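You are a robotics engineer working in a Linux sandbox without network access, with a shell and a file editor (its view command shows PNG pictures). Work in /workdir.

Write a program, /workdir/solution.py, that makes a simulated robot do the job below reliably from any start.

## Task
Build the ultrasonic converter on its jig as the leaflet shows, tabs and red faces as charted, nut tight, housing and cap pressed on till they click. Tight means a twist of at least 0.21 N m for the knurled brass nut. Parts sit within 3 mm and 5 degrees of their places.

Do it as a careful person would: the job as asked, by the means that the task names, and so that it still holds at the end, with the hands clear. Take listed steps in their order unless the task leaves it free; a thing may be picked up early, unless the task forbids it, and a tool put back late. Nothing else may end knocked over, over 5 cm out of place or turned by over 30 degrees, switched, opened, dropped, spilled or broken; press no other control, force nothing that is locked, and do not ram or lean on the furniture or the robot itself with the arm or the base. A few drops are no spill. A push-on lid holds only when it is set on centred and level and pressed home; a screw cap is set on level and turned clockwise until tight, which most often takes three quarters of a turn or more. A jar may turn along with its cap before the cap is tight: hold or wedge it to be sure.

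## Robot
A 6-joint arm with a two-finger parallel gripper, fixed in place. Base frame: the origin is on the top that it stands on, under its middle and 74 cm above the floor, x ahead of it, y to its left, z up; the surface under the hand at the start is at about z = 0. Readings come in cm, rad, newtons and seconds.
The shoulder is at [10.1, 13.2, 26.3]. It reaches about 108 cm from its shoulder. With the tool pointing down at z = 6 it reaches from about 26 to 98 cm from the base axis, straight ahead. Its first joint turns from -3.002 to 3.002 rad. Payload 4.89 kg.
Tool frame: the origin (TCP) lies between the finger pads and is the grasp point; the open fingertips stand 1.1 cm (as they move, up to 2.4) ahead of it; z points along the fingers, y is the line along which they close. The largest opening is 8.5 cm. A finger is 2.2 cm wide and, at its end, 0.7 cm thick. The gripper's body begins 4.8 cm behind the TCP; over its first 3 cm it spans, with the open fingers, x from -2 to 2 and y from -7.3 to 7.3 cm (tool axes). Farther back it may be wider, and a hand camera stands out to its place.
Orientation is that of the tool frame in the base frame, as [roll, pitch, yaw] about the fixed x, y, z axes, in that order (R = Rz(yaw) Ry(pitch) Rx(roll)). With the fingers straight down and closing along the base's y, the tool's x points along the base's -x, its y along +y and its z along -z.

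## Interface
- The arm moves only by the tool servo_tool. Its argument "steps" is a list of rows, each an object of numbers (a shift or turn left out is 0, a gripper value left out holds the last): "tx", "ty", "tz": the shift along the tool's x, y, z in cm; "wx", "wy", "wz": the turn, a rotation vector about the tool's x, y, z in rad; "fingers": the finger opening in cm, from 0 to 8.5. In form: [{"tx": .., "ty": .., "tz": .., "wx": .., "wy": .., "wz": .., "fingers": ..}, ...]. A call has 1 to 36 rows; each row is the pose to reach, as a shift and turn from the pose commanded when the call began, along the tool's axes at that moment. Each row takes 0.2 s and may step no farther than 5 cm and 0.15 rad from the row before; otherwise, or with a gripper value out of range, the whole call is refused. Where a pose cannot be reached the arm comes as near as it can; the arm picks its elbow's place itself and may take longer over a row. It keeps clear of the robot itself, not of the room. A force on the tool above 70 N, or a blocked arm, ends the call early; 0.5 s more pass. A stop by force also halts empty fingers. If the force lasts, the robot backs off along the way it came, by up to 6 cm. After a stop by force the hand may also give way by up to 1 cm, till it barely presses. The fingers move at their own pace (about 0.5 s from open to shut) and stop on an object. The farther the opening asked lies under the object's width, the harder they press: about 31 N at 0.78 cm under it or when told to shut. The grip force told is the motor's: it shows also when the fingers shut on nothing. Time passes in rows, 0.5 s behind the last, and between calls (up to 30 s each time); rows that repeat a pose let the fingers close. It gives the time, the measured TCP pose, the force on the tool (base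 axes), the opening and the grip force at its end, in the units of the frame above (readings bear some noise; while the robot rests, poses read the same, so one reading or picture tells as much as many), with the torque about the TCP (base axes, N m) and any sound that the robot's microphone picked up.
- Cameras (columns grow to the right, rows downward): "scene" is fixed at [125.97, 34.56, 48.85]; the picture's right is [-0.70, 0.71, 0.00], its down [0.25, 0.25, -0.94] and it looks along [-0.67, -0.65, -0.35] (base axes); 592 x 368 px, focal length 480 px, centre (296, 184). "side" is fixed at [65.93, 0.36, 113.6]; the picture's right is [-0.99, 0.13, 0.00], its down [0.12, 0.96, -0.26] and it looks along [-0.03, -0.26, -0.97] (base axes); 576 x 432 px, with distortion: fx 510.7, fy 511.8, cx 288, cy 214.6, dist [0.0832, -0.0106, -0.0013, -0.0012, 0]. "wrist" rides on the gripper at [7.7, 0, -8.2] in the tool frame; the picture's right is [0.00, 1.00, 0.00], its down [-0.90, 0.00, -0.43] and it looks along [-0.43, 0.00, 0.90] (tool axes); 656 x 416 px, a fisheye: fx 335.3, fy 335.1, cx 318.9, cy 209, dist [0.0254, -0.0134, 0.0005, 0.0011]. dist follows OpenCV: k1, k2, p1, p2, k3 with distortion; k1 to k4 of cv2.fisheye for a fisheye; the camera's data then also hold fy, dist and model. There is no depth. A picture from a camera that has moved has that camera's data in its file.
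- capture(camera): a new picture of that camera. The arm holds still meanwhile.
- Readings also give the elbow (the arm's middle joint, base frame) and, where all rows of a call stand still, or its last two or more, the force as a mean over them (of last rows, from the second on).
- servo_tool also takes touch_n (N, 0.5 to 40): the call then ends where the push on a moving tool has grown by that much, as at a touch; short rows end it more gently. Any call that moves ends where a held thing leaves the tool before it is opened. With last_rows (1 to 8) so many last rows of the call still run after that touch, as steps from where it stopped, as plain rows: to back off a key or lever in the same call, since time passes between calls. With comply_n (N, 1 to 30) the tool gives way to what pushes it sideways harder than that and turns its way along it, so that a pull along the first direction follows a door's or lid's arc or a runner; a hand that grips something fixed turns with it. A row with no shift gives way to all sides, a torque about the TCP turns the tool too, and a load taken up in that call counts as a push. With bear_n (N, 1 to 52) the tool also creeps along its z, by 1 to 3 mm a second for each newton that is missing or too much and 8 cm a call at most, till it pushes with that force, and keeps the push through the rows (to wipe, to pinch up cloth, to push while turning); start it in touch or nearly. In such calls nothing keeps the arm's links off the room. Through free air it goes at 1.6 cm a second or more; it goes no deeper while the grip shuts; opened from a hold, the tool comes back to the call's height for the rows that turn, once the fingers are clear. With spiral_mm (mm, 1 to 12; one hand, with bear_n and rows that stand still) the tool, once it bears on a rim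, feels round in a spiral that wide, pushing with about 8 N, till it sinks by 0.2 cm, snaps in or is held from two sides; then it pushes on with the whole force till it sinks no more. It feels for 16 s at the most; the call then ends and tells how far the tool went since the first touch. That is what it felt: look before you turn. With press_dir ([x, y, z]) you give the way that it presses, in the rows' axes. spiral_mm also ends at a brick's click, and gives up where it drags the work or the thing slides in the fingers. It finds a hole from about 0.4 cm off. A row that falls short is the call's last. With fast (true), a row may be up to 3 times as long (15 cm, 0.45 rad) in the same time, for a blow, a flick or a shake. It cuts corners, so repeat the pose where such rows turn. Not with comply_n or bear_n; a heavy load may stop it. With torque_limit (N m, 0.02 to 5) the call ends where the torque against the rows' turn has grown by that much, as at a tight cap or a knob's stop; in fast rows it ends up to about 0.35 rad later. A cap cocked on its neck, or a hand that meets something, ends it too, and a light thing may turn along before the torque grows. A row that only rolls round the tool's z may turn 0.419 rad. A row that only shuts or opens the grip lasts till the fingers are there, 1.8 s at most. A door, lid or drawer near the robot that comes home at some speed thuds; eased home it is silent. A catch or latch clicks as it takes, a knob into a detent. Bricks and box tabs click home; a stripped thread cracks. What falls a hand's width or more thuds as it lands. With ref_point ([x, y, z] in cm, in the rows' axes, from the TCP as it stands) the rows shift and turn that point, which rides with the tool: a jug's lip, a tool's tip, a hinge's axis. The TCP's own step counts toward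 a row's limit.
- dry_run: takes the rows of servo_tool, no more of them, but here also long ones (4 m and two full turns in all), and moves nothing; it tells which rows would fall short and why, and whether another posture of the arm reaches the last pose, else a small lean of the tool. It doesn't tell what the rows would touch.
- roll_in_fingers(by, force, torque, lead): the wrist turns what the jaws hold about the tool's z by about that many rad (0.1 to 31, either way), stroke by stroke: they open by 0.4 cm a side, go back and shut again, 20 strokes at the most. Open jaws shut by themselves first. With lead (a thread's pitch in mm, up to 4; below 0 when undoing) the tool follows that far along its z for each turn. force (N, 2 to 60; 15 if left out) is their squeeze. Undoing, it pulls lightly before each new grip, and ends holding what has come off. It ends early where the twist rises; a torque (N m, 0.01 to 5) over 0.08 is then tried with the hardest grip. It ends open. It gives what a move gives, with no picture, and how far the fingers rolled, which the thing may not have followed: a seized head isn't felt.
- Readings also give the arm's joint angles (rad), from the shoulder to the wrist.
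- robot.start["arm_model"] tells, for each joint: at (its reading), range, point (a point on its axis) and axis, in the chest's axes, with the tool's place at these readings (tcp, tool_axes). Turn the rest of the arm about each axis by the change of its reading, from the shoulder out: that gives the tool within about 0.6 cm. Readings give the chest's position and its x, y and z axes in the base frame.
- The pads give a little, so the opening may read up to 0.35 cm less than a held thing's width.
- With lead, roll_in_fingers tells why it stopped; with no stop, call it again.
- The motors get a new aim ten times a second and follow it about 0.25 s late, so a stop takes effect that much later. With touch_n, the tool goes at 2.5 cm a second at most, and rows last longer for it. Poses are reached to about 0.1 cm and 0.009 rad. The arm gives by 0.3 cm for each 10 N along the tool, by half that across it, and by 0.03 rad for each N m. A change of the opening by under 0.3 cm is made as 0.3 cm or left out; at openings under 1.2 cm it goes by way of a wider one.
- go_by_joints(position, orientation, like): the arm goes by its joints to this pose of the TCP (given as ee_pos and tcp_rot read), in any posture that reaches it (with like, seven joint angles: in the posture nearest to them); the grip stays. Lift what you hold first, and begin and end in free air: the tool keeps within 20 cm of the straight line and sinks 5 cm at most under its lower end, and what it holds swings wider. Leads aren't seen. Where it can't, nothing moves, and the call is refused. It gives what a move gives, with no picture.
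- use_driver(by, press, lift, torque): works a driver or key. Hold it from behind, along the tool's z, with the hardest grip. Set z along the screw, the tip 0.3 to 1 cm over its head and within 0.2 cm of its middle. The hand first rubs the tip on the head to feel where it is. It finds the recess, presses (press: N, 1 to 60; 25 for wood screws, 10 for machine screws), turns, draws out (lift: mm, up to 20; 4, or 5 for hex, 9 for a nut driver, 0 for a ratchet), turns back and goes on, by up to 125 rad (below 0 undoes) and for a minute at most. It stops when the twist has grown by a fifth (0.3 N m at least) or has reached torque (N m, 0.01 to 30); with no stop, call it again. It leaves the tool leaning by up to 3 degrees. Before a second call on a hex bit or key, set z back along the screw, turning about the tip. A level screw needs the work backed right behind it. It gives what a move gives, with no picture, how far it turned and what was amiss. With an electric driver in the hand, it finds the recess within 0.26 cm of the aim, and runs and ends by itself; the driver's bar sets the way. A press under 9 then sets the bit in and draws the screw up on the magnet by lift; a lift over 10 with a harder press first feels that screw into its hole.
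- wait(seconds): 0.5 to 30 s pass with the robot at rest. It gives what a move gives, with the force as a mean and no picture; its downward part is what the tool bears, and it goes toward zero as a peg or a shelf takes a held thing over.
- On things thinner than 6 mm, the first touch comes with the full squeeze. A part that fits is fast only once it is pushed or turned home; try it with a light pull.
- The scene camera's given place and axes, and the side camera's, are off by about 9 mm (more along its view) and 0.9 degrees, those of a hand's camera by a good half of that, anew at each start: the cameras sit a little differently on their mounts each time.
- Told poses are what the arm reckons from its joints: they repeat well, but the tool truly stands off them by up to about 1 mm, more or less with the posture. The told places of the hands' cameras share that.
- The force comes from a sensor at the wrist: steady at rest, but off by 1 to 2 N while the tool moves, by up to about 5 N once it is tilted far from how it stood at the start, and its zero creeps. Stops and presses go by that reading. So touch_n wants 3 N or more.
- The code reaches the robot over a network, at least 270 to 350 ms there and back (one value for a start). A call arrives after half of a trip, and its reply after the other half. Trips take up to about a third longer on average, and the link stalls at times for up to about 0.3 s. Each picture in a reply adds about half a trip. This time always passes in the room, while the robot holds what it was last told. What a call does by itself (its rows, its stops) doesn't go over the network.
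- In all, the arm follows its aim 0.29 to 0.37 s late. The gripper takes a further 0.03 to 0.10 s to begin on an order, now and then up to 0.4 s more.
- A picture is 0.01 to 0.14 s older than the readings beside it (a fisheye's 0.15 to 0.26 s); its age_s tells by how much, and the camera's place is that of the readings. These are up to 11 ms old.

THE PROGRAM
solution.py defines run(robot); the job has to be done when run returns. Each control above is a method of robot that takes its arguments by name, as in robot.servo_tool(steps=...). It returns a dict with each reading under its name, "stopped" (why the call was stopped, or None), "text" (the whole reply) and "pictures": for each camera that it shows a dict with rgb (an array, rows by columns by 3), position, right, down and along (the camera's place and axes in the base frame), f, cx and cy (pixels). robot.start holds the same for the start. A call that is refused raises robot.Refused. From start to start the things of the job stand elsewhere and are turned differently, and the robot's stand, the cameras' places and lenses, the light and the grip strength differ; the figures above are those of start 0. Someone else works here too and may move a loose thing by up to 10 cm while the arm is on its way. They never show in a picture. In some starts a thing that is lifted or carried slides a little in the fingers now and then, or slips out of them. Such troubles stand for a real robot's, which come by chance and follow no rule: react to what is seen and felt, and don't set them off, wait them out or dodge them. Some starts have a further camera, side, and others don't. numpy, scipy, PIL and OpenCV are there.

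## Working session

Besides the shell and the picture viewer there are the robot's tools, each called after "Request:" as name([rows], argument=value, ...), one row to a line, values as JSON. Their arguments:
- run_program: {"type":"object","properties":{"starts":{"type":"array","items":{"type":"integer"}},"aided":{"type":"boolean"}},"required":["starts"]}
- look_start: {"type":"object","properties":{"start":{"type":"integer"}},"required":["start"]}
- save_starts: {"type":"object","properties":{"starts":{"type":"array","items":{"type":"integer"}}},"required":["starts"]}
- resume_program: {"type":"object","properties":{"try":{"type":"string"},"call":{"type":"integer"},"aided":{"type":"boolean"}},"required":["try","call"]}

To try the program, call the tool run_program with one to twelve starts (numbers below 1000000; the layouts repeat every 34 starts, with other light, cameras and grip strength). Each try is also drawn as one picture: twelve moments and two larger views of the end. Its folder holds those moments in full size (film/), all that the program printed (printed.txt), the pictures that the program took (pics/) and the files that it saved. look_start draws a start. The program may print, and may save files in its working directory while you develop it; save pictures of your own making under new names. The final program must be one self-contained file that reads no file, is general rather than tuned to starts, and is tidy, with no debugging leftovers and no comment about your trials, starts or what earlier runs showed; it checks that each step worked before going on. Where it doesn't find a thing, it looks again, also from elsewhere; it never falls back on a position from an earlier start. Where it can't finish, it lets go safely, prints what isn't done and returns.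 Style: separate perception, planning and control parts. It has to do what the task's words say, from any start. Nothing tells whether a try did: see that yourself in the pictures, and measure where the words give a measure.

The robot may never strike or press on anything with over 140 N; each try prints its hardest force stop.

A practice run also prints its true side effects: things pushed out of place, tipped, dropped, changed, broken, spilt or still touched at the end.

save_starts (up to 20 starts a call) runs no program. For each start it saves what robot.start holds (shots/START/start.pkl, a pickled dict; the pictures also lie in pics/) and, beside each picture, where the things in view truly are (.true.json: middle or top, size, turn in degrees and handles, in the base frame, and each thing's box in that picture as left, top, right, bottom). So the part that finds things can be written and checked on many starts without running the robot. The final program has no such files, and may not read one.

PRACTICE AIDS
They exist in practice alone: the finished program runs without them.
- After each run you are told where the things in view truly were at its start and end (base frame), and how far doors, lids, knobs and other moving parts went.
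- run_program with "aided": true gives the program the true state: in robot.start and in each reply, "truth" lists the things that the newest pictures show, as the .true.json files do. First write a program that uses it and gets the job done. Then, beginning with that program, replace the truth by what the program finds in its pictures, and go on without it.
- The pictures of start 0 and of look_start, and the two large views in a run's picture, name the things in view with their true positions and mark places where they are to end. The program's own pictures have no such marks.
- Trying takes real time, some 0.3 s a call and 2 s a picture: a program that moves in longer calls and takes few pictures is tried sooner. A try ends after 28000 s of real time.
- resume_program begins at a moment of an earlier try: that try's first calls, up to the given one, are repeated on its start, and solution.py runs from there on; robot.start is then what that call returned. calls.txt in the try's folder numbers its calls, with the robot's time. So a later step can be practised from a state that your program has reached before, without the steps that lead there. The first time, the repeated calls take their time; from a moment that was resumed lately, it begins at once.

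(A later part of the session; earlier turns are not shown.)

```bash
cd /workdir/dev; cat src/r_look.py src/m_arm.py src/g_bench.py
```

```text
# ----------------------------------------------------------------------------
# The job: getting about and looking
# ----------------------------------------------------------------------------

SURE, DOUBTFUL = 0.45, 0.2      # scores of a sighting


class Scout:
    """Moves the hand through free air, and keeps the picture of the bench up to date."""

    def __init__(self, robot):
        self.hand = Hand(robot)
        self.bench = Bench()
        self.mount = None
        self.grasp = None

    def look(self):
        return View(self.hand.picture(), self.mount, self.hand.pose, self.hand.opening)

    def travel(self, goal, opening=None):
        """Go to a pose by a free way; tells whether the hand got there."""
        width = self.hand.opening if opening is None else opening
        path = plan_path(self.hand.joints, goal, width, self.bench.solids(), self.grasp and self.grasp.load)
        return path is not None and self.hand.follow(path, opening)

    def look_at(self, target, distance, tilts=(0, 0.3, -0.3, 0.6, -0.6, 0.85), facings=None):
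        """A view of a point from the handiest place, in a list that is empty if there is none."""
        for tool in find_viewpoints(self.bench, self.hand.joints, target, distance, tilts, facings)[:4]:
            if self.travel(tool, 8.5):
                return [self.look()]
        return []

    def find_jig(self):
        """Look for the jig where the start pictures hint at it, else all round; then measure it."""
        hints = [hint for picture in self.hand.robot.start["pictures"].values() for hint in spot_jig(View(picture))]
        hints = [bearing(pose.p - SHOULDER) for score, pose in sorted(hints, key=lambda h: -h[0])[:2] if score > 0.6]
        for way in hints + list(np.radians([0, -45, -90, 45, 90, -115, 115])):
            lookout = Pose(SHOULDER + 38 * heading(way) + 8 * UP, pointing_down(way + np.pi, -0.2))
            if self.travel(lookout, 8.5):
                for score, rough in spot_jig(self.look())[:1]:
                    views = self._measure_jig(rough) if score > 0.72 else None
                    if views:
                        return views
        raise Trouble("the jig was not found")

    def _place_jig(self, jig):
        """Until the leaflet and the chart are measured, keep off all the bench's back."""
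        self.bench.jig = jig
        self.bench.cards = [jig @ Pose.level([x, 13, 0]) for x in (-40, 0, 40)]

    def _measure_jig(self, rough):
        self._place_jig(rough)
        views = []
        for way, (distance, tilt) in enumerate(((24, 0.0), (20, -0.3), (28, -0.3), (23, 0.15), (19, -0.15))):
            facings = rough.yaw + np.pi * (0.4 * way + np.array([0, 0.15, -0.15]))
            views += self.look_at(rough.out(5 * UP), distance, (tilt, tilt / 2), facings)
        fit = calibrate(views)
        if fit is None or fit.support < 0.55:
            return None
        self.mount = fit.mount
        for view in views:
            view.remount(fit.mount)
        self._place_jig(fit.pose)
        return views

    def survey(self):
        """Find the jig, the leaflet, the chart, the boards and the parts."""
        views = self.find_jig()
        bench = self.bench
        side = np.sign(bench.jig.into(SHOULDER)[0])
        for x, y in ((38, -2), (19, -6), (0, 0), (-19, -6), (-38, -2)):
            views += self.look_at(bench.jig.out([side * x, y, 0]), 40)
        for x in (25, -25, 0, None):
            cards = find_cards(views, bench.jig)
            if len(cards) == 2:
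                bench.cards = cards
                break
            views += [] if x is None else self.look_at(bench.jig.out([x, 10, 0]), 42)
        self.search({step.kind for step in LEAFLET}, views, bench.jig.p, 100, any_way=False)
        bench.pegs = [Cylinder.between(Pose(t.pose.p * [1, 1, 0]), max(0.8, t.kind.radius - 0.6), BOARD[2], PEG_LEVEL)
                      for t in bench.loose if t.foot > BOARD[2]]

    def missing(self, kind):
        there = self.bench.loose + self.bench.built
        return sum(step.kind is kind for step in LEAFLET) - sum(thing.kind is kind for thing in there)

    def search(self, kinds, views, around, spread, any_way=True):
        """Look from more and more places, at first near `around`, till no part of these kinds is missing."""
        fresh, tried, doubted = list(views), [], []
        for count in range(16):
            if fresh:
                self._place_boards(find_boards(views, self.bench))
                self._take_stock(kinds, fresh, views, any_way or count > 7, doubted)
            if not any(self.missing(kind) for kind in kinds):
                return
            tried.append(least_seen(views, self.bench, around, spread, tried))
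            fresh = self.look_at(tried[-1], 32)
            views += fresh

    def _place_boards(self, boards):
        """Note the boards; what stands on one that has been moved has gone with it."""
        bench = self.bench
        for board in boards:
            old = min(bench.boards, key=lambda b: level_gap(b.p, board.p), default=None)
            if old is None or (len(bench.boards) < 2 and level_gap(old.p, board.p) > 12):
                bench.boards.append(board)
            elif 1.2 < level_gap(old.p, board.p) < 12:
                board = Pose.level(board.p, old.yaw + wrap(2 * (board.yaw - old.yaw)) / 2)
                for item in bench.pegs + bench.loose:
                    if (np.abs(old.into(item.pose.p))[:2] < BOARD[:2]).all():
                        item.pose = board @ old.inverse() @ item.pose
                old.p, old.R = board.p, board.R

    def _take_stock(self, kinds, fresh, views, any_way, doubted):
        bench = self.bench
        sightings = [s for kind in kinds if self.missing(kind)
                     for s in find_parts(fresh, views, kind, bench, any_way, self.missing(kind))]
        for sighting in sorted(sightings, key=lambda s: -s.score):
            thing = sighting.thing
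            if sighting.score < DOUBTFUL or not self.missing(thing.kind) or bench.is_taken(thing):
                continue
            if sighting.score > SURE and not any_way and thing.kind is not HOUSING:
                self._note_loose(thing, views)
            elif sum(t.kind is thing.kind and level_gap(t.pose.p, thing.pose.p) < 2 for t in doubted) < 1:
                doubted.append(thing)
                self.examine(thing, any_way)

    def examine(self, thing, any_way=True):
        """Look closely at a supposed part from two or three sides, and note it if it is there."""
        bench, target = self.bench, thing.pose.p
        distance = 21 + thing.kind.height / 2
        views = self.look_at(target, distance)
        for swing in (2.2, -2.2) if any_way else (2.2,):
            side = bearing(self.hand.pose.R[:, 0]) + swing + np.array([0, 0.5, -0.5])
            views += self.look_at(target, distance, (-0.25, 0.0, 0.6), side)
        for sighting in find_parts(views, views, thing.kind, bench, any_way)[:1]:
            if sighting.score > 0.75 * SURE:
                self._note_loose(sighting.thing, views)

    def _note_loose(self, thing, views):
        others = self.bench.fixtures()
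        self.bench.loose.append(with_tab(best_views(views, thing.pose.p + UP, others), thing, others).thing)


# ----------------------------------------------------------------------------
# Planning: the arm and the room it needs
# ----------------------------------------------------------------------------

SHOULDER = np.array([6.0, 0.0, 26.3])
UPPER_ARM, FOREARM, SIDESTEP, WRIST, HAND = 42.5, 39.2, 13.4, 10.0, 24.2
JOINT_LOW = np.array([-2.85, -1.5, 0.3, -1.05, 0.5, -2.9])
JOINT_HIGH = np.array([2.85, 1.85, 2.7, 4.65, 2.64, 2.9])


def joints_for(tool):
    """The six joint angles for a tool pose (elbow up), or None if it is out of reach."""
    wrist = tool.p - HAND * tool.axis - SHOULDER
    reach = np.hypot(wrist[0], wrist[1])
    if reach < SIDESTEP + 1:
        return None
    base = wrap(bearing(wrist) - np.arcsin(SIDESTEP / reach))
    ahead, left = heading(base), heading(base + np.pi / 2)
    link = unit(np.cross(tool.axis, left))
    end = wrist - SIDESTEP * left - WRIST * link
    bend = (end @ end - UPPER_ARM ** 2 - FOREARM ** 2) / (2 * UPPER_ARM * FOREARM)
    if abs(bend) > 1:
        return None
    elbow = np.arccos(bend)
    lift = np.arctan2(end @ ahead, end[2]) - np.arctan2(FOREARM * np.sin(elbow), UPPER_ARM + FOREARM * bend)
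    pitch = lift + elbow - np.arctan2(-link[2], link @ ahead)
    roll = np.arctan2(np.cross(-link, tool.R[:, 0]) @ tool.axis, -link @ tool.R[:, 0])
    joints = np.array([base, lift, elbow, pitch, np.arccos(tool.axis @ left), roll])
    return joints if (joints >= JOINT_LOW).all() and (joints <= JOINT_HIGH).all() else None


def arm_at(joints):
    """The tool pose and the places of the elbow and the three wrist joints."""
    base, lift, bend, pitch, swing, roll = joints
    ahead, left = heading(base), heading(base + np.pi / 2)

    def along(angle):
        return np.sin(angle) * ahead + np.cos(angle) * UP

    elbow = SHOULDER + UPPER_ARM * along(lift)
    first = elbow + FOREARM * along(lift + bend)
    link = along(np.pi / 2 + lift + bend - pitch)
    second = first + SIDESTEP * left
    third = second + WRIST * link
    z = np.cos(swing) * left + np.sin(swing) * np.cross(left, link)
    x = -np.cos(roll) * link - np.sin(roll) * np.cross(z, link)
    return Pose(third + HAND * z, np.stack([x, np.cross(z, x), z], 1)), (elbow, first, second, third)


def _balls(start, end, radius, count):
    return np.c_[np.linspace(start, end, count), np.full(count, radius)]


def _skin(low, high, spacing):
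    """Points all over a box's surface."""
    points = grid(*[np.linspace(a, b, int((b - a) / spacing) + 2) for a, b in zip(low, high)])
    return points[((points == low) | (points == high)).any(1)]


@lru_cache(maxsize=None)
def finger_points(opening):
    return np.vstack([_skin(low, high, 0.8 if high[2] > 0 else 1.5) for low, high in finger_boxes(opening)])


def thing_points(thing):
    """Points on the rims of a thing's round bodies."""
    around = heading(np.linspace(0, 2 * np.pi, 12, endpoint=False))
    return np.vstack([solid.pose.out(solid.radius * around + z * UP) for solid in thing.solids()
                      if isinstance(solid, Cylinder) for z in (-solid.half, 0, solid.half)])


HAND_BALLS = np.vstack([_balls([0, 0, -11], [0, 0, -24], 4.2, 5),
                        [[8.2, 0, -9.3, 2.3], [5.3, 0, -10.5, 1.6], [-4.5, 0, -10.5, 2.3]]])


def _nearest(solids, points, radii=0.0):
    gaps = [(points[:, 2] - radii).min()] + [(solid.distance(points) - radii).min() for solid in solids]
    return float(min(gaps))


def _apart(balls, others):
    gaps = np.linalg.norm(balls[:, None, :3] - others[None, :, :3], axis=-1) - balls[:, 3:] - others[:, 3]
    return float(gaps.min())


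def arm_room(joints, solids):
    """The least gap of arm, wrist and camera to the solids, the bench and the robot itself."""
    tool, (elbow, first, second, third) = arm_at(joints)
    left = heading(joints[0] + np.pi / 2)
    trunk = np.vstack([_balls(SHOULDER - 14 * UP, SHOULDER + 2 * UP, 7.0, 4),
                       _balls(SHOULDER, SHOULDER + 15 * left, 7.0, 4),
                       _balls(SHOULDER + 13.8 * left, elbow + 13.8 * left, 5.5, 10)])
    forearm = _balls(elbow, first, 4.8, 10)
    wrist = np.vstack([_balls(first, second, 5.0, 4), _balls(1.4 * second - 0.4 * third, third, 5.0, 4),
                       [[*(third - 3 * tool.axis), 4.5]]])
    hand = np.c_[tool.out(HAND_BALLS[:, :3]), HAND_BALLS[:, 3]]
    fingers = _balls(tool.out([0, -4, -4]), tool.out([0, 4, -4]), 4.0, 3)
    upper = np.vstack([_balls(SHOULDER + 13.8 * left, elbow + 13.8 * left, 7.5, 12),
                       _balls(elbow, elbow + 13.8 * left, 6.0, 4)])
    body = np.vstack([upper, forearm, wrist, hand])
    return min(_nearest(solids + STAND, body[:, :3], body[:, 3]),
               _apart(np.vstack([forearm[-1:], wrist, hand, fingers]), trunk),
               _apart(np.vstack([hand[[0, 1, 5, 6, 7]], fingers]), np.vstack([forearm, wrist[:2]])))


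def finger_room(tool, opening, solids):
    """The least gap of the fingers to the solids, the bench and the robot's stand."""
    near = [s for s in solids + STAND if s.distance(tool.p) < 16]
    return _nearest(near, tool.out(finger_points(round(opening, 1))))


def has_room(tool, opening, solids, gap, arm_gap=1.0):
    joints = joints_for(tool)
    return (joints is not None and finger_room(tool, opening, solids) >= gap
            and arm_room(joints, solids) >= arm_gap)


def line(start, end, step=4.0, swing=0.12):
    """Poses along the straight way from one pose to another, without the first."""
    rotation = Rotation.from_matrix(start.R.T @ end.R).as_rotvec()
    count = int(max(np.linalg.norm(end.p - start.p) / step, np.linalg.norm(rotation) / swing)) + 1
    return [Pose(start.p + f * (end.p - start.p), start.R @ turn(f * rotation))
            for f in np.arange(1, count + 1) / count]


def _sweep(start, end):
    """Joint angles from one posture to another, in steps that fit a row."""
    poses = [arm_at(joints)[0] for joints in np.linspace(start, end, 7)]
    pace = max(max(np.linalg.norm(a.p - b.p) / 4.5, a.angle_to(b) / 0.135) for a, b in zip(poses, poses[1:]))
    return list(np.linspace(start, end, int(6 * pace) + 2)[1:])


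def _lookouts(joints):
    """Postures above a given one, from which the way across the bench is likelier to be free."""
    tool = arm_at(joints)[0]
    lifted = [joints_for(tool.shifted(rise * UP)) for rise in (6, 14)]
    hub = np.array([joints[0], 0.05, 1.85, 1.9, np.pi / 2, joints[5]])
    return [[]] + [[q] for q in lifted if q is not None] + [[hub]] + [[q, hub] for q in lifted if q is not None]


def plan_path(joints, goal, opening, solids, load=None):
    """Tool poses from a posture to a goal that keep clear of all; `load` is a held thing in the tool frame."""
    end = joints_for(goal)
    if end is None:
        return None
    carried = None if load is None else thing_points(load)

    def room(q):
        tool = arm_at(q)[0]
        gaps = [finger_room(tool, opening, solids), arm_room(q, solids)]
        return min(gaps + ([] if load is None else [_nearest(solids + STAND, tool.out(carried))]))

    ends = [(arm_at(q)[0].p, room(q)) for q in (joints, end)]

    def enough(q):
        place = arm_at(q)[0].p
        return room(q) >= min([2.5] + [gap - 0.3 + 0.1 * np.linalg.norm(place - p) for p, gap in ends])

    routes = [[joints, *rise, *fall[::-1], end] for rise in _lookouts(joints) for fall in _lookouts(end)]
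    for route in sorted(routes, key=lambda r: np.abs(np.diff(r, axis=0))[:, :5].sum() + 0.1 * len(r)):
        legs = [_sweep(a, b) for a, b in zip(route, route[1:])]
        halves = [q for a, leg in zip(route, legs) for q in np.linspace(a, leg[-1], 2 * len(leg) + 1)[1:]]
        if all(enough(q) for q in halves):
            return [arm_at(q)[0] for leg in legs for q in leg]
    return None


# ----------------------------------------------------------------------------
# Perception: the boards, the leaflet and the chart
# ----------------------------------------------------------------------------

CELL = 0.5
BENCH_X, BENCH_Y = np.arange(-66, 66, CELL), np.arange(-42, 42, CELL)


def _match_plan(views, jig, solids, level, patches, yaws):
    """Lay a pattern of (points, colour test) on the bench as seen from above.

    Gives the best score for each cell of the plan, and the pose that goes with it."""
    cells = jig.out(grid(BENCH_X, BENCH_Y, level))
    seen = np.array([view.shows(cells) & in_sight(view.pose.p, cells, solids) for view in views])
    colours = np.array([view.colours(cells) for view in views])
    plans = [((test(colours) * seen).sum(0) + 0.1) / (seen.sum(0) + 0.2) for _, test in patches]
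    plans = [plan.reshape(len(BENCH_Y), -1).astype(np.float32) for plan in plans]
    scores = []
    for yaw in yaws:
        score = 0.0
        for plan, (points, _) in zip(plans, patches):
            kernel = np.zeros((101, 101), np.float32)
            columns, rows = np.rint(points @ turn(yaw * UP).T / CELL + 50).astype(int).T[:2]
            np.add.at(kernel, (rows, columns), 1 / len(points) / len(patches))
            score = score + cv2.filter2D(plan, -1, kernel, borderType=cv2.BORDER_CONSTANT)
        scores.append(score.ravel())
    return cells * [1, 1, 0], np.max(scores, 0), jig.yaw + yaws[np.argmax(scores, 0)]


def _best_places(cells, scores, yaws, least, apart, count=2):
    places = []
    while len(places) < count and scores.max() > least:
        best = scores.argmax()
        places.append(Pose.level(cells[best], yaws[best]))
        scores = scores * (np.linalg.norm(cells - cells[best], axis=1) > apart)
    return places


def board_outline(eye):
    return _rectangle(-np.array(BOARD[:2]), BOARD[:2], BOARD[2], 14)


def card_outline(eye):
    width, height, lean = CARD
    rise = np.array([0, np.tan(lean), 1]) * height / 2
    feet = np.array([[-width, 0, 0], [width, 0, 0]])
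    return np.vstack([_stroke(*feet, 40)] + [_stroke(foot, foot + rise, 16) for foot in feet])


def find_cards(views, jig):
    """The leaflet and the chart, by the line where paper meets the bench."""
    width, along = CARD[0], np.linspace(-CARD[0] + 1, CARD[0] - 1, 30)
    patches = [(grid(along, [0.3, 0.7], 0), is_white), (grid(along, [-0.8, -1.4], 0), lambda c: 1 - is_white(c)),
               (grid([-width - 1.6, -width - 1, width + 1, width + 1.6], [0, 0.5], 0), is_bench)]
    match = _match_plan(views, jig, jig_solids(jig) + STAND, 0.5, patches, np.radians(np.arange(-40, 41, 2)))
    return [fit_edges(views, card_outline, pose, (2, 2, 1e-3, 1e-3, 1e-3, 0.1), (8, 5, 3, 2), STAND).pose
            for pose in _best_places(*match, 0.7, 38)]


def find_boards(views, bench):
    """The two peg boards: dark oblongs with the bench all round them."""
    x, y, z = BOARD
    patches = [(_rectangle((0.6 - x, 0.6 - y), (x - 0.6, y - 0.6), 0, 14)[:, :3], is_dark),
               (_rectangle((-x - 1, -y - 1), (x + 1, y + 1), 0, 14)[:, :3], lambda c: 1 - is_dark(c))]
    solids = bench.fixtures()
    match = _match_plan(views, bench.jig, solids, z, patches, np.radians(np.arange(0, 180, 3)))
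    return [fit_edges(views, board_outline, pose, (1, 1, 1e-3, 1e-3, 1e-3, 0.1), (5, 3, 2), solids).pose
            for pose in _best_places(*match, 0.75, 2 * y)]


def least_seen(views, bench, around, spread, tried):
    """The middle of the patch of bench that the views have shown worst; nearer to `around` counts more."""
    solids = bench.fixtures() + [Cylinder.between(Pose(SHOULDER * [1, 1, 0]), 9, 10, 36)]
    cells = bench.jig.out(grid(np.arange(-56, 57, 2), np.arange(-28, 23, 2), 1.5))
    cells = cells[np.min([solid.distance(cells) for solid in solids], 0) > 0.5]
    seen = sum(view.shows(cells, 1.0) * in_sight(view.pose.p, cells, solids, 1.0)
               * ramp(np.linalg.norm(cells - view.pose.p, axis=1), 58, 38) for view in views)
    need = 0.15 ** seen / (1 + (np.linalg.norm(cells - around, axis=1) / spread) ** 3)
    gain = np.exp(-((cells[:, None] - cells[None]) ** 2).sum(-1) / 120) @ need
    for point in tried:
        gain *= 1 - 0.9 * np.exp(-((cells - point) ** 2).sum(-1) / 60)
    return cells[np.argmax(gain * np.sqrt(need))]
```

```bash
cd /workdir/dev; cat src/f_parts.py src/d_edges.py
```

```text
# ----------------------------------------------------------------------------
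# Perception: the parts
# ----------------------------------------------------------------------------

def shiny(test):
    """A metal's colour, or the glare that may hide it."""
    return lambda c: np.maximum(test(c), 0.5 * ramp(c[..., 0], 170, 200) * ramp(c[..., 1], 150, 180))


COLOURS = {SLEEVE: is_white, ELECTRODE: shiny(is_copper), RING: is_white, MASS: is_neutral,
           WASHER: is_neutral, NUT: shiny(is_brass), HOUSING: is_black, CAP: is_red}


def tab_outline(eye=None):
    reach, side, height = TAB
    path = [(ELECTRODE.radius, 0.05), (reach - 0.05, 0.05), (reach - 0.05, height - 0.05)]
    edges = [_stroke((a[0], y, a[1]), (b[0], y, b[1]), 4) for a, b in zip(path, path[1:]) for y in (side, -side)]
    return np.vstack(edges + [_stroke((x, -side, z), (x, side, z), 4) for x, z in path[1:]])


def part_outline(kind, eye, tab=True):
    """A part's edges in its own frame, as an eye at this place sees them."""
    half = kind.height / 2
    ends = (half, -half) if kind.height > 0.5 else (np.copysign(half, eye[2]),)
    edges = [_circle(kind.radius, z, int(14 + 12 * kind.radius)) for z in ends]
    edges += [_circle(kind.bore, z, int(10 + 12 * kind.bore)) for z in ends if z < 0 or not kind.closed]
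    if kind is RING:
        edges += [_circle(radius, half, int(10 + 12 * radius)) for radius in RING_FACE]
    if kind.height > 1:
        edges.append(_flanks(kind.radius, -half, half, eye, int(2.5 * kind.height)))
    if kind is HOUSING:
        radius, length = CONNECTOR
        edges += [_circle(radius, half + length, 12), _flanks(radius, half + 0.2, half + length, eye, 5)]
    edges = np.vstack(edges)
    if kind is ELECTRODE and tab:
        edges = np.vstack([edges[edges[:, 0] < kind.radius - 0.08], tab_outline()])
    points = edges[:, :3]
    hidden = Cylinder(Pose(np.zeros(3)), kind.radius, half).hides(eye, points, -0.02)
    at_near_end = points + (eye - points) * ((np.copysign(half, eye[2]) - points[:, 2]) / (eye[2] - points[:, 2]))[:, None]
    through_bore = np.maximum(np.hypot(*points.T[:2]) - 0.15, np.hypot(*at_near_end.T[:2])) < kind.bore - 0.12
    return edges[~hidden | (through_bore & (not kind.closed))]


def part_patches(kind, eye):
    """Points on the part's skin that face the eye, each lot with the colour that it should have."""
    half, up = kind.height / 2, np.copysign(1, eye[2])
    around = heading(np.linspace(0, 2 * np.pi, 14, endpoint=False))
    inner = 0 if kind.closed else kind.bore
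    points = [(inner + f * (kind.radius - inner)) * around + up * half * UP for f in (0.35, 0.65)]
    normals = [np.tile(up * UP, (28, 1))]
    if kind.height > 1:
        points += [kind.radius * around + f * half * UP for f in (-0.7, -0.25, 0.25, 0.7)]
        normals += [around] * 4
    points, normals = np.vstack(points), np.vstack(normals)
    patches = [(points[(unit(eye - points) * normals).sum(1) > 0.4], is_red if kind is RING and up > 0 else COLOURS[kind])]
    if kind is HOUSING:
        pin = grid([-0.2, 0.2], [-0.2, 0.2], half + np.array([0.7, 1.0]))
        body = Cylinder(Pose(np.zeros(3)), kind.radius, half)
        patches.append((pin[~body.hides(eye, pin, 0.1)], is_neutral))
    return patches


def colour_match(views, thing, others=(), ground=None):
    """How well the pictures show the thing's colours at its place, and the ground's round it (0 to 1).

    With no ground given, the thing may be in the hand's shade, where white looks grey."""
    matches = [[0.5], [0.5], [0.5]]
    for view in views:
        eye = thing.pose.into(view.pose.p)
        patches = dict(enumerate(part_patches(thing.kind, eye)))
        if ground is not None:
            patches[2] = (part_fringe(thing.kind, eye), ground)
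        for index, (local, test) in patches.items():
            points = thing.pose.out(local)
            points = points[view.shows(points) & in_sight(view.pose.p, points, others)]
            if len(points):
                matches[index].extend((is_neutral if test is is_white and not ground else test)(view.colours(points)))
    skin, pin, fringe = map(np.mean, matches)
    return float(skin * (0.5 + 0.5 * pin if thing.kind is HOUSING else 1) * (1 if ground is None else 0.2 + 0.8 * fringe))


def part_fringe(kind, eye):
    """Points that show just outside a part's round body."""
    gap = 0.012 * np.linalg.norm(eye) + 0.1
    half = kind.height / 2
    points = np.vstack([_circle(kind.radius + gap, z, 16)[:, :3] for z in (-half, 0, half)])
    return points[~Cylinder(Pose(np.zeros(3)), kind.radius, half).hides(eye, eye + 2 * (points - eye), gap / 2)]


def ground_under(bench, thing):
    return is_bench if bench.levels(thing.pose.p) == [0.0] else is_neutral


def attitudes(kind, any_way):
    """The ways a part may rest: as it is laid out, or after a fall."""
    ways = [turn(np.pi / 2 * heading(a)) for a in np.arange(0, np.pi if kind.height > 2 else 2 * np.pi, np.pi / 14)]
    flat = [np.eye(3), FLIPPED] if kind is RING or (any_way and not kind.two_way) else [np.eye(3)]
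    if not any_way:
        return ways if kind is HOUSING else flat
    leaning = [turn(0.45 * heading(a)) @ axes for a in np.arange(8) * np.pi / 4 for axes in flat]
    return flat + (leaning if kind.height < kind.radius * 1.2 else []) + (ways if kind.height > 1 else [])


def _window(image, corner, size):
    return image[corner[1]:corner[1] + size, corner[0]:corner[0] + size]


def open_ground(view, solids):
    """The pixels that show free room just over the bench."""
    height, width = view.image.shape[:2]
    columns, rows = np.arange(4, width, 8), np.arange(4, height, 8)
    points = view.on_level(grid(columns, rows, 0)[:, :2], 1.5)
    free = view.shows(points) & in_sight(view.pose.p, points, solids) & view.is_near(points)
    return cv2.resize(free.reshape(len(rows), -1).astype(np.float32), (width, height))


def spot_parts(view, kind, ways, free):
    """The places in one picture that look most like a part, as rough things."""
    tile, pad = 40, 160
    tests = [is_red, is_white] if kind is RING else [COLOURS[kind]]
    colours = {test: np.pad(test(view.image) * free, pad) for test in tests}
    edges = np.pad(view.edge_maps, ((0, 0), (pad, pad), (pad, pad)))
    peaks = []
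    for corner in grid(*[np.arange(0, size, tile) for size in free.shape[::-1]], 0)[:, :2].astype(int):
        if max(_window(image, corner + pad - 8, tile + 16).sum() for image in colours.values()) < 25:
            continue
        middle = corner + tile // 2
        for axes in ways:
            level = (0.0 if kind is HOUSING else 1.0) - Thing(kind, Pose(np.zeros(3), axes)).foot
            pose = Pose(view.on_level(middle, level), axes)
            eye = pose.into(view.pose.p)

            def corners(local):
                return np.clip(np.rint(view.project(pose.out(local)) - middle), -pad, pad - tile).astype(int) + corner + pad

            skin, test = part_patches(kind, eye)[0]
            score = sum(_window(colours[test], at, tile) for at in corners(skin)) / (len(skin) + 1)
            if np.max(score) < 0.45:
                continue
            rim = part_outline(kind, eye, tab=False)
            along = view.project(pose.out(rim[:, :3] + 0.01 * rim[:, 3:])) - view.project(pose.out(rim[:, :3]))
            across = np.rint(np.arctan2(along[:, 1], along[:, 0]) * 8 / np.pi + 4).astype(int) % 8
            score *= sum(_window(edges[k], at, tile) for k, at in zip(across, corners(rim[:, :3]))) / len(rim)
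            best = corner + np.unravel_index(score.argmax(), score.shape)[::-1]
            peaks.append((score.max(), Thing(kind, Pose(view.on_level(best, level), axes))))
    return _distinct([thing for score, thing in sorted(peaks, key=lambda p: -p[0]) if score > 0.1])[:12]


def _distinct(things):
    """Of things in one place, the first few that differ in attitude or height."""
    kept = []
    for thing in things:
        near = [t for t in kept if level_gap(t.pose.p, thing.pose.p) < thing.kind.radius]
        if len(near) < 3 and all(t.pose.axis @ thing.pose.axis < 0.8 or abs(t.foot - thing.foot) > 0.5 for t in near):
            kept.append(thing)
    return kept


def turn_to_tab(views, pose, others, yaws):
    """An electrode's pose, turned about its axis to where the pictures show its tab best, and how well (0 to 1)."""
    rim = tab_outline()
    skin = np.vstack([grid([2.05, 2.2], [-0.35, 0, 0.35], 0.05), grid([2.35], [-0.35, 0, 0.35], [0.4, 0.8])])
    scores = np.zeros((len(yaws), len(views)))
    for i, j in np.ndindex(scores.shape):
        turned, view = pose @ Pose.level(np.zeros(3), yaws[i]), views[j]
        points = turned.out(skin)
        seen = view.shows(points) & in_sight(view.pose.p, points, others)
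        gap, clearness = Probe(view, lambda eye: rim, turned, 1, others).nearest_edges(1)
        scores[i, j] = ((clearness * ramp(np.abs(gap), 2.5, 0.5)).sum() / len(rim)
                        + 0.5 * (is_coppery(view.colours(points)) * seen).mean()) / 1.5
    best = scores.sum(1).argmax()
    return pose @ Pose.level(np.zeros(3), yaws[best]), float(scores[best].max())


@dataclass
class Sighting:
    thing: Thing
    score: float


def best_views(views, point, others, count=4):
    """The nearest views that show a point."""
    views = [view for view in views
             if view.shows(point, 1.0) and view.is_near(point) and in_sight(view.pose.p, point, others)]
    return sorted(views, key=lambda view: np.linalg.norm(view.pose.p - point))[:count]


def fit_part(views, thing, spread, others=(), ground=None, reaches=(3, 2, 1.5), axes=np.eye(3), tab=False):
    """Refine a part's pose; the score tells how well edges and colours bear it out."""
    if not views:
        return Sighting(thing, 0.0)
    fit = fit_edges(views, partial(part_outline, thing.kind, tab=tab), thing.pose, spread, reaches, others, axes)
    thing = thing.at(fit.pose)
    return Sighting(thing, fit.support * colour_match(views, thing, others, ground))


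def settle(views, thing, bench, any_way):
    """Fit a part that rests somewhere: level, unless it clearly leans."""
    others = bench.fixtures()
    views, ground = best_views(views, thing.pose.p + UP, others), ground_under(bench, thing)
    free = Sighting(thing, 0.0)
    if any_way:
        free = fit_part(views, thing, (1, 1, 0.3, 0.2, 0.2, 0.2), others, ground, (4, 3, 2, 1.5))
    even = levelled(free.thing, bench)
    level = fit_part(views, even, (1, 1, 1e-3, 1e-3, 1e-3, 0.2), others, ground, (4, 2.5, 1.5))
    return level if level.score > 0.9 * free.score else free


def levelled(thing, bench):
    """The nearest pose in which the thing stands or lies squarely on the ground."""
    axis = unit(thing.pose.axis * ([1, 1, 0] if thing.lying else UP))
    swing = np.cross(thing.pose.axis, axis)
    even = thing.at(Pose(thing.pose.p, turn(unit(swing) * np.arcsin(np.linalg.norm(swing))) @ thing.pose.R))
    level = min(bench.levels(thing.pose.p), key=lambda z: abs(z - even.foot))
    return even.at(even.pose.shifted((level - even.foot) * UP))


def find_parts(fresh, views, kind, bench, any_way=False, count=1):
    """Sightings of a kind of part in the fresh views, where no other is known to be; the likeliest first."""
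    others = bench.fixtures()
    levels = (0.0, BOARD[2], PEG_LEVEL) if any_way else (PEG_LEVEL if kind in ON_PEGS else 0.0,)
    roughs = []
    for view in fresh:
        for spot in spot_parts(view, kind, attitudes(kind, any_way), open_ground(view, others)):
            for level in levels:
                place = view.on_level(view.project(spot.pose.p), spot.pose.p[2] - spot.foot + level)
                rough = spot.at(Pose(place, spot.pose.R))
                if not bench.is_taken(rough) and min(abs(level - z) for z in bench.levels(place)) < 0.3:
                    roughs += [rough] + [rough.at(rough.pose @ Pose(np.zeros(3), FLIPPED))] * (kind.closed and spot.lying)
    roughs.sort(key=lambda t: -colour_match(best_views(views, t.pose.p + UP, others), t, others, ground_under(bench, t)))
    found = [settle(views, rough, bench, any_way) for rough in _distinct(roughs)[:2 * count + 4 + 6 * any_way]]
    return sorted((s for s in found if not bench.is_taken(s.thing)), key=lambda s: -s.score)


def with_tab(views, thing, others, swing=np.pi):
    """The thing turned, by up to `swing`, as the pictures show its tab; the score tells how clearly they do."""
    if thing.kind is not ELECTRODE:
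        return Sighting(thing, 1.0)
    if not views:
        return Sighting(thing, 0.0)
    pose = turn_to_tab(views, thing.pose, others, np.arange(-swing, swing, 0.04))[0] if swing > 1 else thing.pose
    pose, score = turn_to_tab(views, pose, others, np.linspace(-1, 1, 41) * (0.1 if swing > 1 else swing))
    fit = fit_part(views, thing.at(pose), (0.03, 0.03, 1e-3, 1e-3, 1e-3, 0.05), others, None, (1.5, 1.5), pose.R, True)
    return Sighting(fit.thing, score)


def confirm(view, thing, bench):
    """Find a known part again in a close view."""
    others = bench.fixtures()
    moved = thing.at(slide(view, partial(part_outline, thing.kind, tab=False), thing.pose, 8, others=others))
    swing = 0.1 if thing.lying else 1e-3
    found = fit_part([view], moved, (0.5, 0.5, 1e-3, 1e-3, 1e-3, swing), others)
    return Sighting(with_tab([view], found.thing, others, 0.3).thing, found.score)


def held_fits(view, thing):
    outline, axes = partial(part_outline, thing.kind, tab=False), view.hand.R
    kept = fit_edges([view], outline, thing.pose, (0.15, 0.1, 0.03, 0.01, 0.02, 1e-3), (8, 5, 3, 2, 1.5), axes=axes)
    sunk = slide(view, outline, thing.pose, 22, np.array([UP, axes[:, 1]]))
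    slid = fit_edges([view], outline, sunk, (0.15, 0.1, 0.4, 0.02, 0.15, 1e-3), (6, 4, 3, 2, 1.5), axes=axes)
    return kept, slid


def fit_held(view, thing):
    """Where a held thing is now; it may have slid in the fingers since it was taken."""
    kept, slid = held_fits(view, thing)
    moved = np.linalg.norm(kept.pose.p - thing.pose.p) > 0.3 or slid.support > kept.support + 0.2
    fit = slid if moved else kept
    return Sighting(with_tab([view], thing.at(fit.pose), (), 0.3).thing, fit.support)


def find_on_bolt(views, step, bench):
    """The step's part on the bolt: squarely on its seat, unless it clearly hangs or lies the wrong way up."""
    kind, others = step.kind, replace(bench, loose=[]).solids()
    ways = [axes for axes in attitudes(kind, True) if abs(axes[2, 2]) > 0.5]
    roughs = [Thing(kind, bench.jig @ Pose(step.seat.p + rise * UP, axes))
              for rise in np.arange(0, max(BOLT_TOP - step.foot, 1.3) + 0.2, 0.25) for axes in ways]

    def likeness(rough):
        probes = [Probe(view, partial(part_outline, kind, tab=False), rough.pose, 2, others) for view in views]
        clearness = np.concatenate([probe.nearest_edges(2)[1] for probe in probes])
        return clearness.sum() / (len(clearness) + 8) * colour_match(views, rough, others)

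    seated = fit_part(views, Thing(kind, bench.jig @ step.seat), (0.1, 0.1, 0.04, 0.005, 0.005, 1e-3), others)
    free = max((fit_part(views, rough, (0.1, 0.1, 0.2, 0.15, 0.15, 1e-3), others, reaches=(4, 3, 2, 1.5))
                for rough in sorted(roughs, key=likeness)[-6:]), key=lambda s: s.score)
    return seated if seated.score > 0.8 * free.score else free


def find_seat(view, bench, held, step):
    """The jig's frame as this view has it, shifted to the middle of what the held part must go over."""
    hiding = [solid for thing in bench.built + [held] for solid in thing.solids()]
    jig = fit_edges([view], jig_outline, bench.jig, (0.2, 0.2, 0.1, 0.002, 0.002, 0.01), (3, 2, 1.5), hiding).pose
    guides = [thing for thing in bench.built if thing.kind is {ELECTRODE: SLEEVE, RING: SLEEVE, CAP: HOUSING}.get(step.kind)]
    for guide in guides:
        hiding = [solid for thing in bench.built + [held] if thing is not guide for solid in thing.solids()]
        centred = guide.at(Pose(np.r_[jig.p[:2], jig.p[2] + guide.pose.p[2]], jig.R))
        fit = fit_edges([view], partial(part_outline, guide.kind), centred.pose, (0.08, 0.08, 0.02, 0.003, 0.003, 1e-3),
                        others=hiding + [jig_solids(jig)[-1]] * (guide.kind is SLEEVE))
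        if fit.support > 0.3:
            return jig.shifted(np.clip(fit.pose.p - centred.pose.p, -0.12, 0.12) * [1, 1, 0])
    return jig


# ----------------------------------------------------------------------------
# Perception: laying a thing's edges on the pictures
#
# An outline is a function from the eye's place to rows of (point, direction),
# all in the thing's own frame.
# ----------------------------------------------------------------------------

MOUNT_SPREAD = np.array([0.6, 0.6, 0.6, 0.015, 0.015, 0.015])


def _circle(radius, z, count):
    angles = np.linspace(0, 2 * np.pi, count, endpoint=False)
    return np.c_[radius * heading(angles) + z * UP, heading(angles + np.pi / 2)]


def _stroke(start, end, count):
    points = np.linspace(start, end, 2 * count + 1)[1::2]
    return np.c_[points, np.tile(unit(np.subtract(end, start)), (count, 1))]


def _rectangle(low, high, z, count):
    corners = [(low[0], low[1], z), (high[0], low[1], z), (high[0], high[1], z), (low[0], high[1], z)]
    return np.vstack([_stroke(corners[i - 1], corners[i], count) for i in range(4)])


def _flanks(radius, low, high, eye, count):
    """The two lines along which a cylinder turns away from the eye."""
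    half = np.arccos(min(radius / (np.hypot(eye[0], eye[1]) + 1e-9), 1))
    feet = radius * heading(bearing(eye) + np.array([half, -half]))
    return np.vstack([_stroke(foot + low * UP, foot + high * UP, count if half > 0.3 else 0) for foot in feet])


class Probe:
    """The contrast along short lines across a thing's edges in one view."""
    STEP = 0.25

    def __init__(self, view, outline, pose, reach, others=()):
        edges = outline(pose.into(view.pose.p))
        points = pose.out(edges[:, :3])
        seen = view.shows(points) & in_sight(view.pose.p, points, others, 0.03)
        self.share = seen.mean()
        self.points = points = points[seen]
        pixels = view.project(points)
        rates = np.stack([(view.project(points + 0.01 * e) - pixels) * 100 for e in np.eye(3)], -1)
        along = unit(np.einsum("nij,nj->ni", rates, edges[seen, 3:] @ pose.R.T))
        self.normals = along[:, ::-1] * [-1, 1]
        self.rates = np.einsum("ni,nij->nj", self.normals, rates)
        steps = np.arange(-reach - 1.5, reach + 1.51, self.STEP)
        self.steps = steps[3:-3]
        if not len(points):
            self.contrast = np.zeros((0, len(self.steps)))
            return
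        lines = pixels[:, None] + self.normals[:, None] * steps[:, None]
        colours = sum(view.sample(lines + side * along[:, None], cv2.INTER_CUBIC) for side in (-1, 0, 1)) / 3
        change = np.linalg.norm(colours[:, 6:] - colours[:, :-6], axis=-1)
        self.contrast = cv2.GaussianBlur(change / (colours[:, 3:-3].mean(-1) + 60), (0, 0), 1.2, sigmaY=0.01)

    def nearest_edges(self, reach):
        """For each line, where the likeliest edge lies (in pixels) and how clear it is (0 to 1)."""
        c = self.contrast
        peaks = np.zeros_like(c)
        peaks[:, 1:-1] = np.where((c[:, 1:-1] >= c[:, 2:]) & (c[:, 1:-1] > c[:, :-2]), c[:, 1:-1], 0)
        best = np.clip(np.argmax(np.sqrt(peaks) * np.exp(-0.5 * (self.steps / reach) ** 2), 1), 1, c.shape[1] - 2)
        rows = np.arange(len(c))
        before, at, after = c[rows, best - 1], c[rows, best], c[rows, best + 1]
        fraction = np.clip(0.5 * (before - after) / (before - 2 * at + after - 1e-9), -1, 1)
        return self.steps[best] + self.STEP * fraction, ramp(peaks[rows, best], 0.03, 0.12)


@dataclass
class Fit:
    pose: Pose
    support: float          # the share of the edges that the pictures bear out
    mount: np.ndarray = None


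def slide(view, outline, pose, reach, ways=np.eye(3)[:2], others=()):
    """Shift a pose along two directions, by up to `reach` pixels, to where its edges are clearest."""
    probe = Probe(view, outline, pose, 1.5 * reach, others)
    if len(probe.points) < 8:
        return pose
    rates = probe.rates @ np.transpose(ways)
    sizes = np.maximum(np.abs(rates).max(0), 0.3 * np.abs(rates).max())
    shifts = grid(*[np.arange(-reach, reach + 0.1, 0.75) / size for size in sizes], 0)[:, :2]
    at = np.clip((shifts @ rates.T - probe.steps[0]) / probe.STEP + 0.5, 0, len(probe.steps) - 1).astype(int)
    clearness = probe.contrast / (probe.contrast + 0.15)
    return pose.shifted(shifts[clearness[np.arange(len(rates)), at].mean(1).argmax()] @ ways)


def fit_edges(views, outline, pose, spread, reaches=(4, 2.5, 1.5, 1.5), others=(), axes=np.eye(3), mount=None):
    """Refine a pose on the views' edges.

    `spread` tells how far it may be off: shifts along `axes`, then turns about them.  Given a
    `mount`, the camera's place on the hand is refined too."""
    stiffness = np.diag(1 / np.r_[spread, MOUNT_SPREAD] ** 2)
    moved = np.zeros(12)
    for reach in reaches:
        rows, gaps, weights = [], [], []
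        for view in views:
            probe = Probe(view, outline, pose, reach, others)
            gap, weight = probe.nearest_edges(reach)
            lever = np.cross(probe.points - pose.p, probe.rates)
            eye_lever = np.cross(probe.points - view.pose.p, probe.rates)
            camera = -np.c_[probe.rates @ view.pose.R, eye_lever @ view.pose.R] * (mount is not None)
            rows.append(np.c_[probe.rates @ axes, lever @ axes, camera])
            gaps.append(gap)
            weights.append(weight)
        rows, gaps, weights = np.vstack(rows), np.concatenate(gaps), np.concatenate(weights)
        step = np.zeros(12)
        for scale in (1.0, 0.6, 0.4, 0.3, 0.3):
            trust = 2 * weights / (1 + ((gaps - rows @ step) / (scale * reach)) ** 2)
            step = np.linalg.solve(rows.T * trust @ rows + stiffness, rows.T @ (trust * gaps) - stiffness @ moved)
        moved += step
        pose = Pose(pose.p + axes @ step[:3], turn(axes @ step[3:6]) @ pose.R)
        if mount is not None:
            mount = mount + step[6:]
            for view in views:
                view.remount(mount)
    borne_out = weights * ramp(np.abs(gaps - rows @ step), 1.2, 0.6)
    return Fit(pose, float(borne_out.sum() / (len(borne_out) + 4)), mount)
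```

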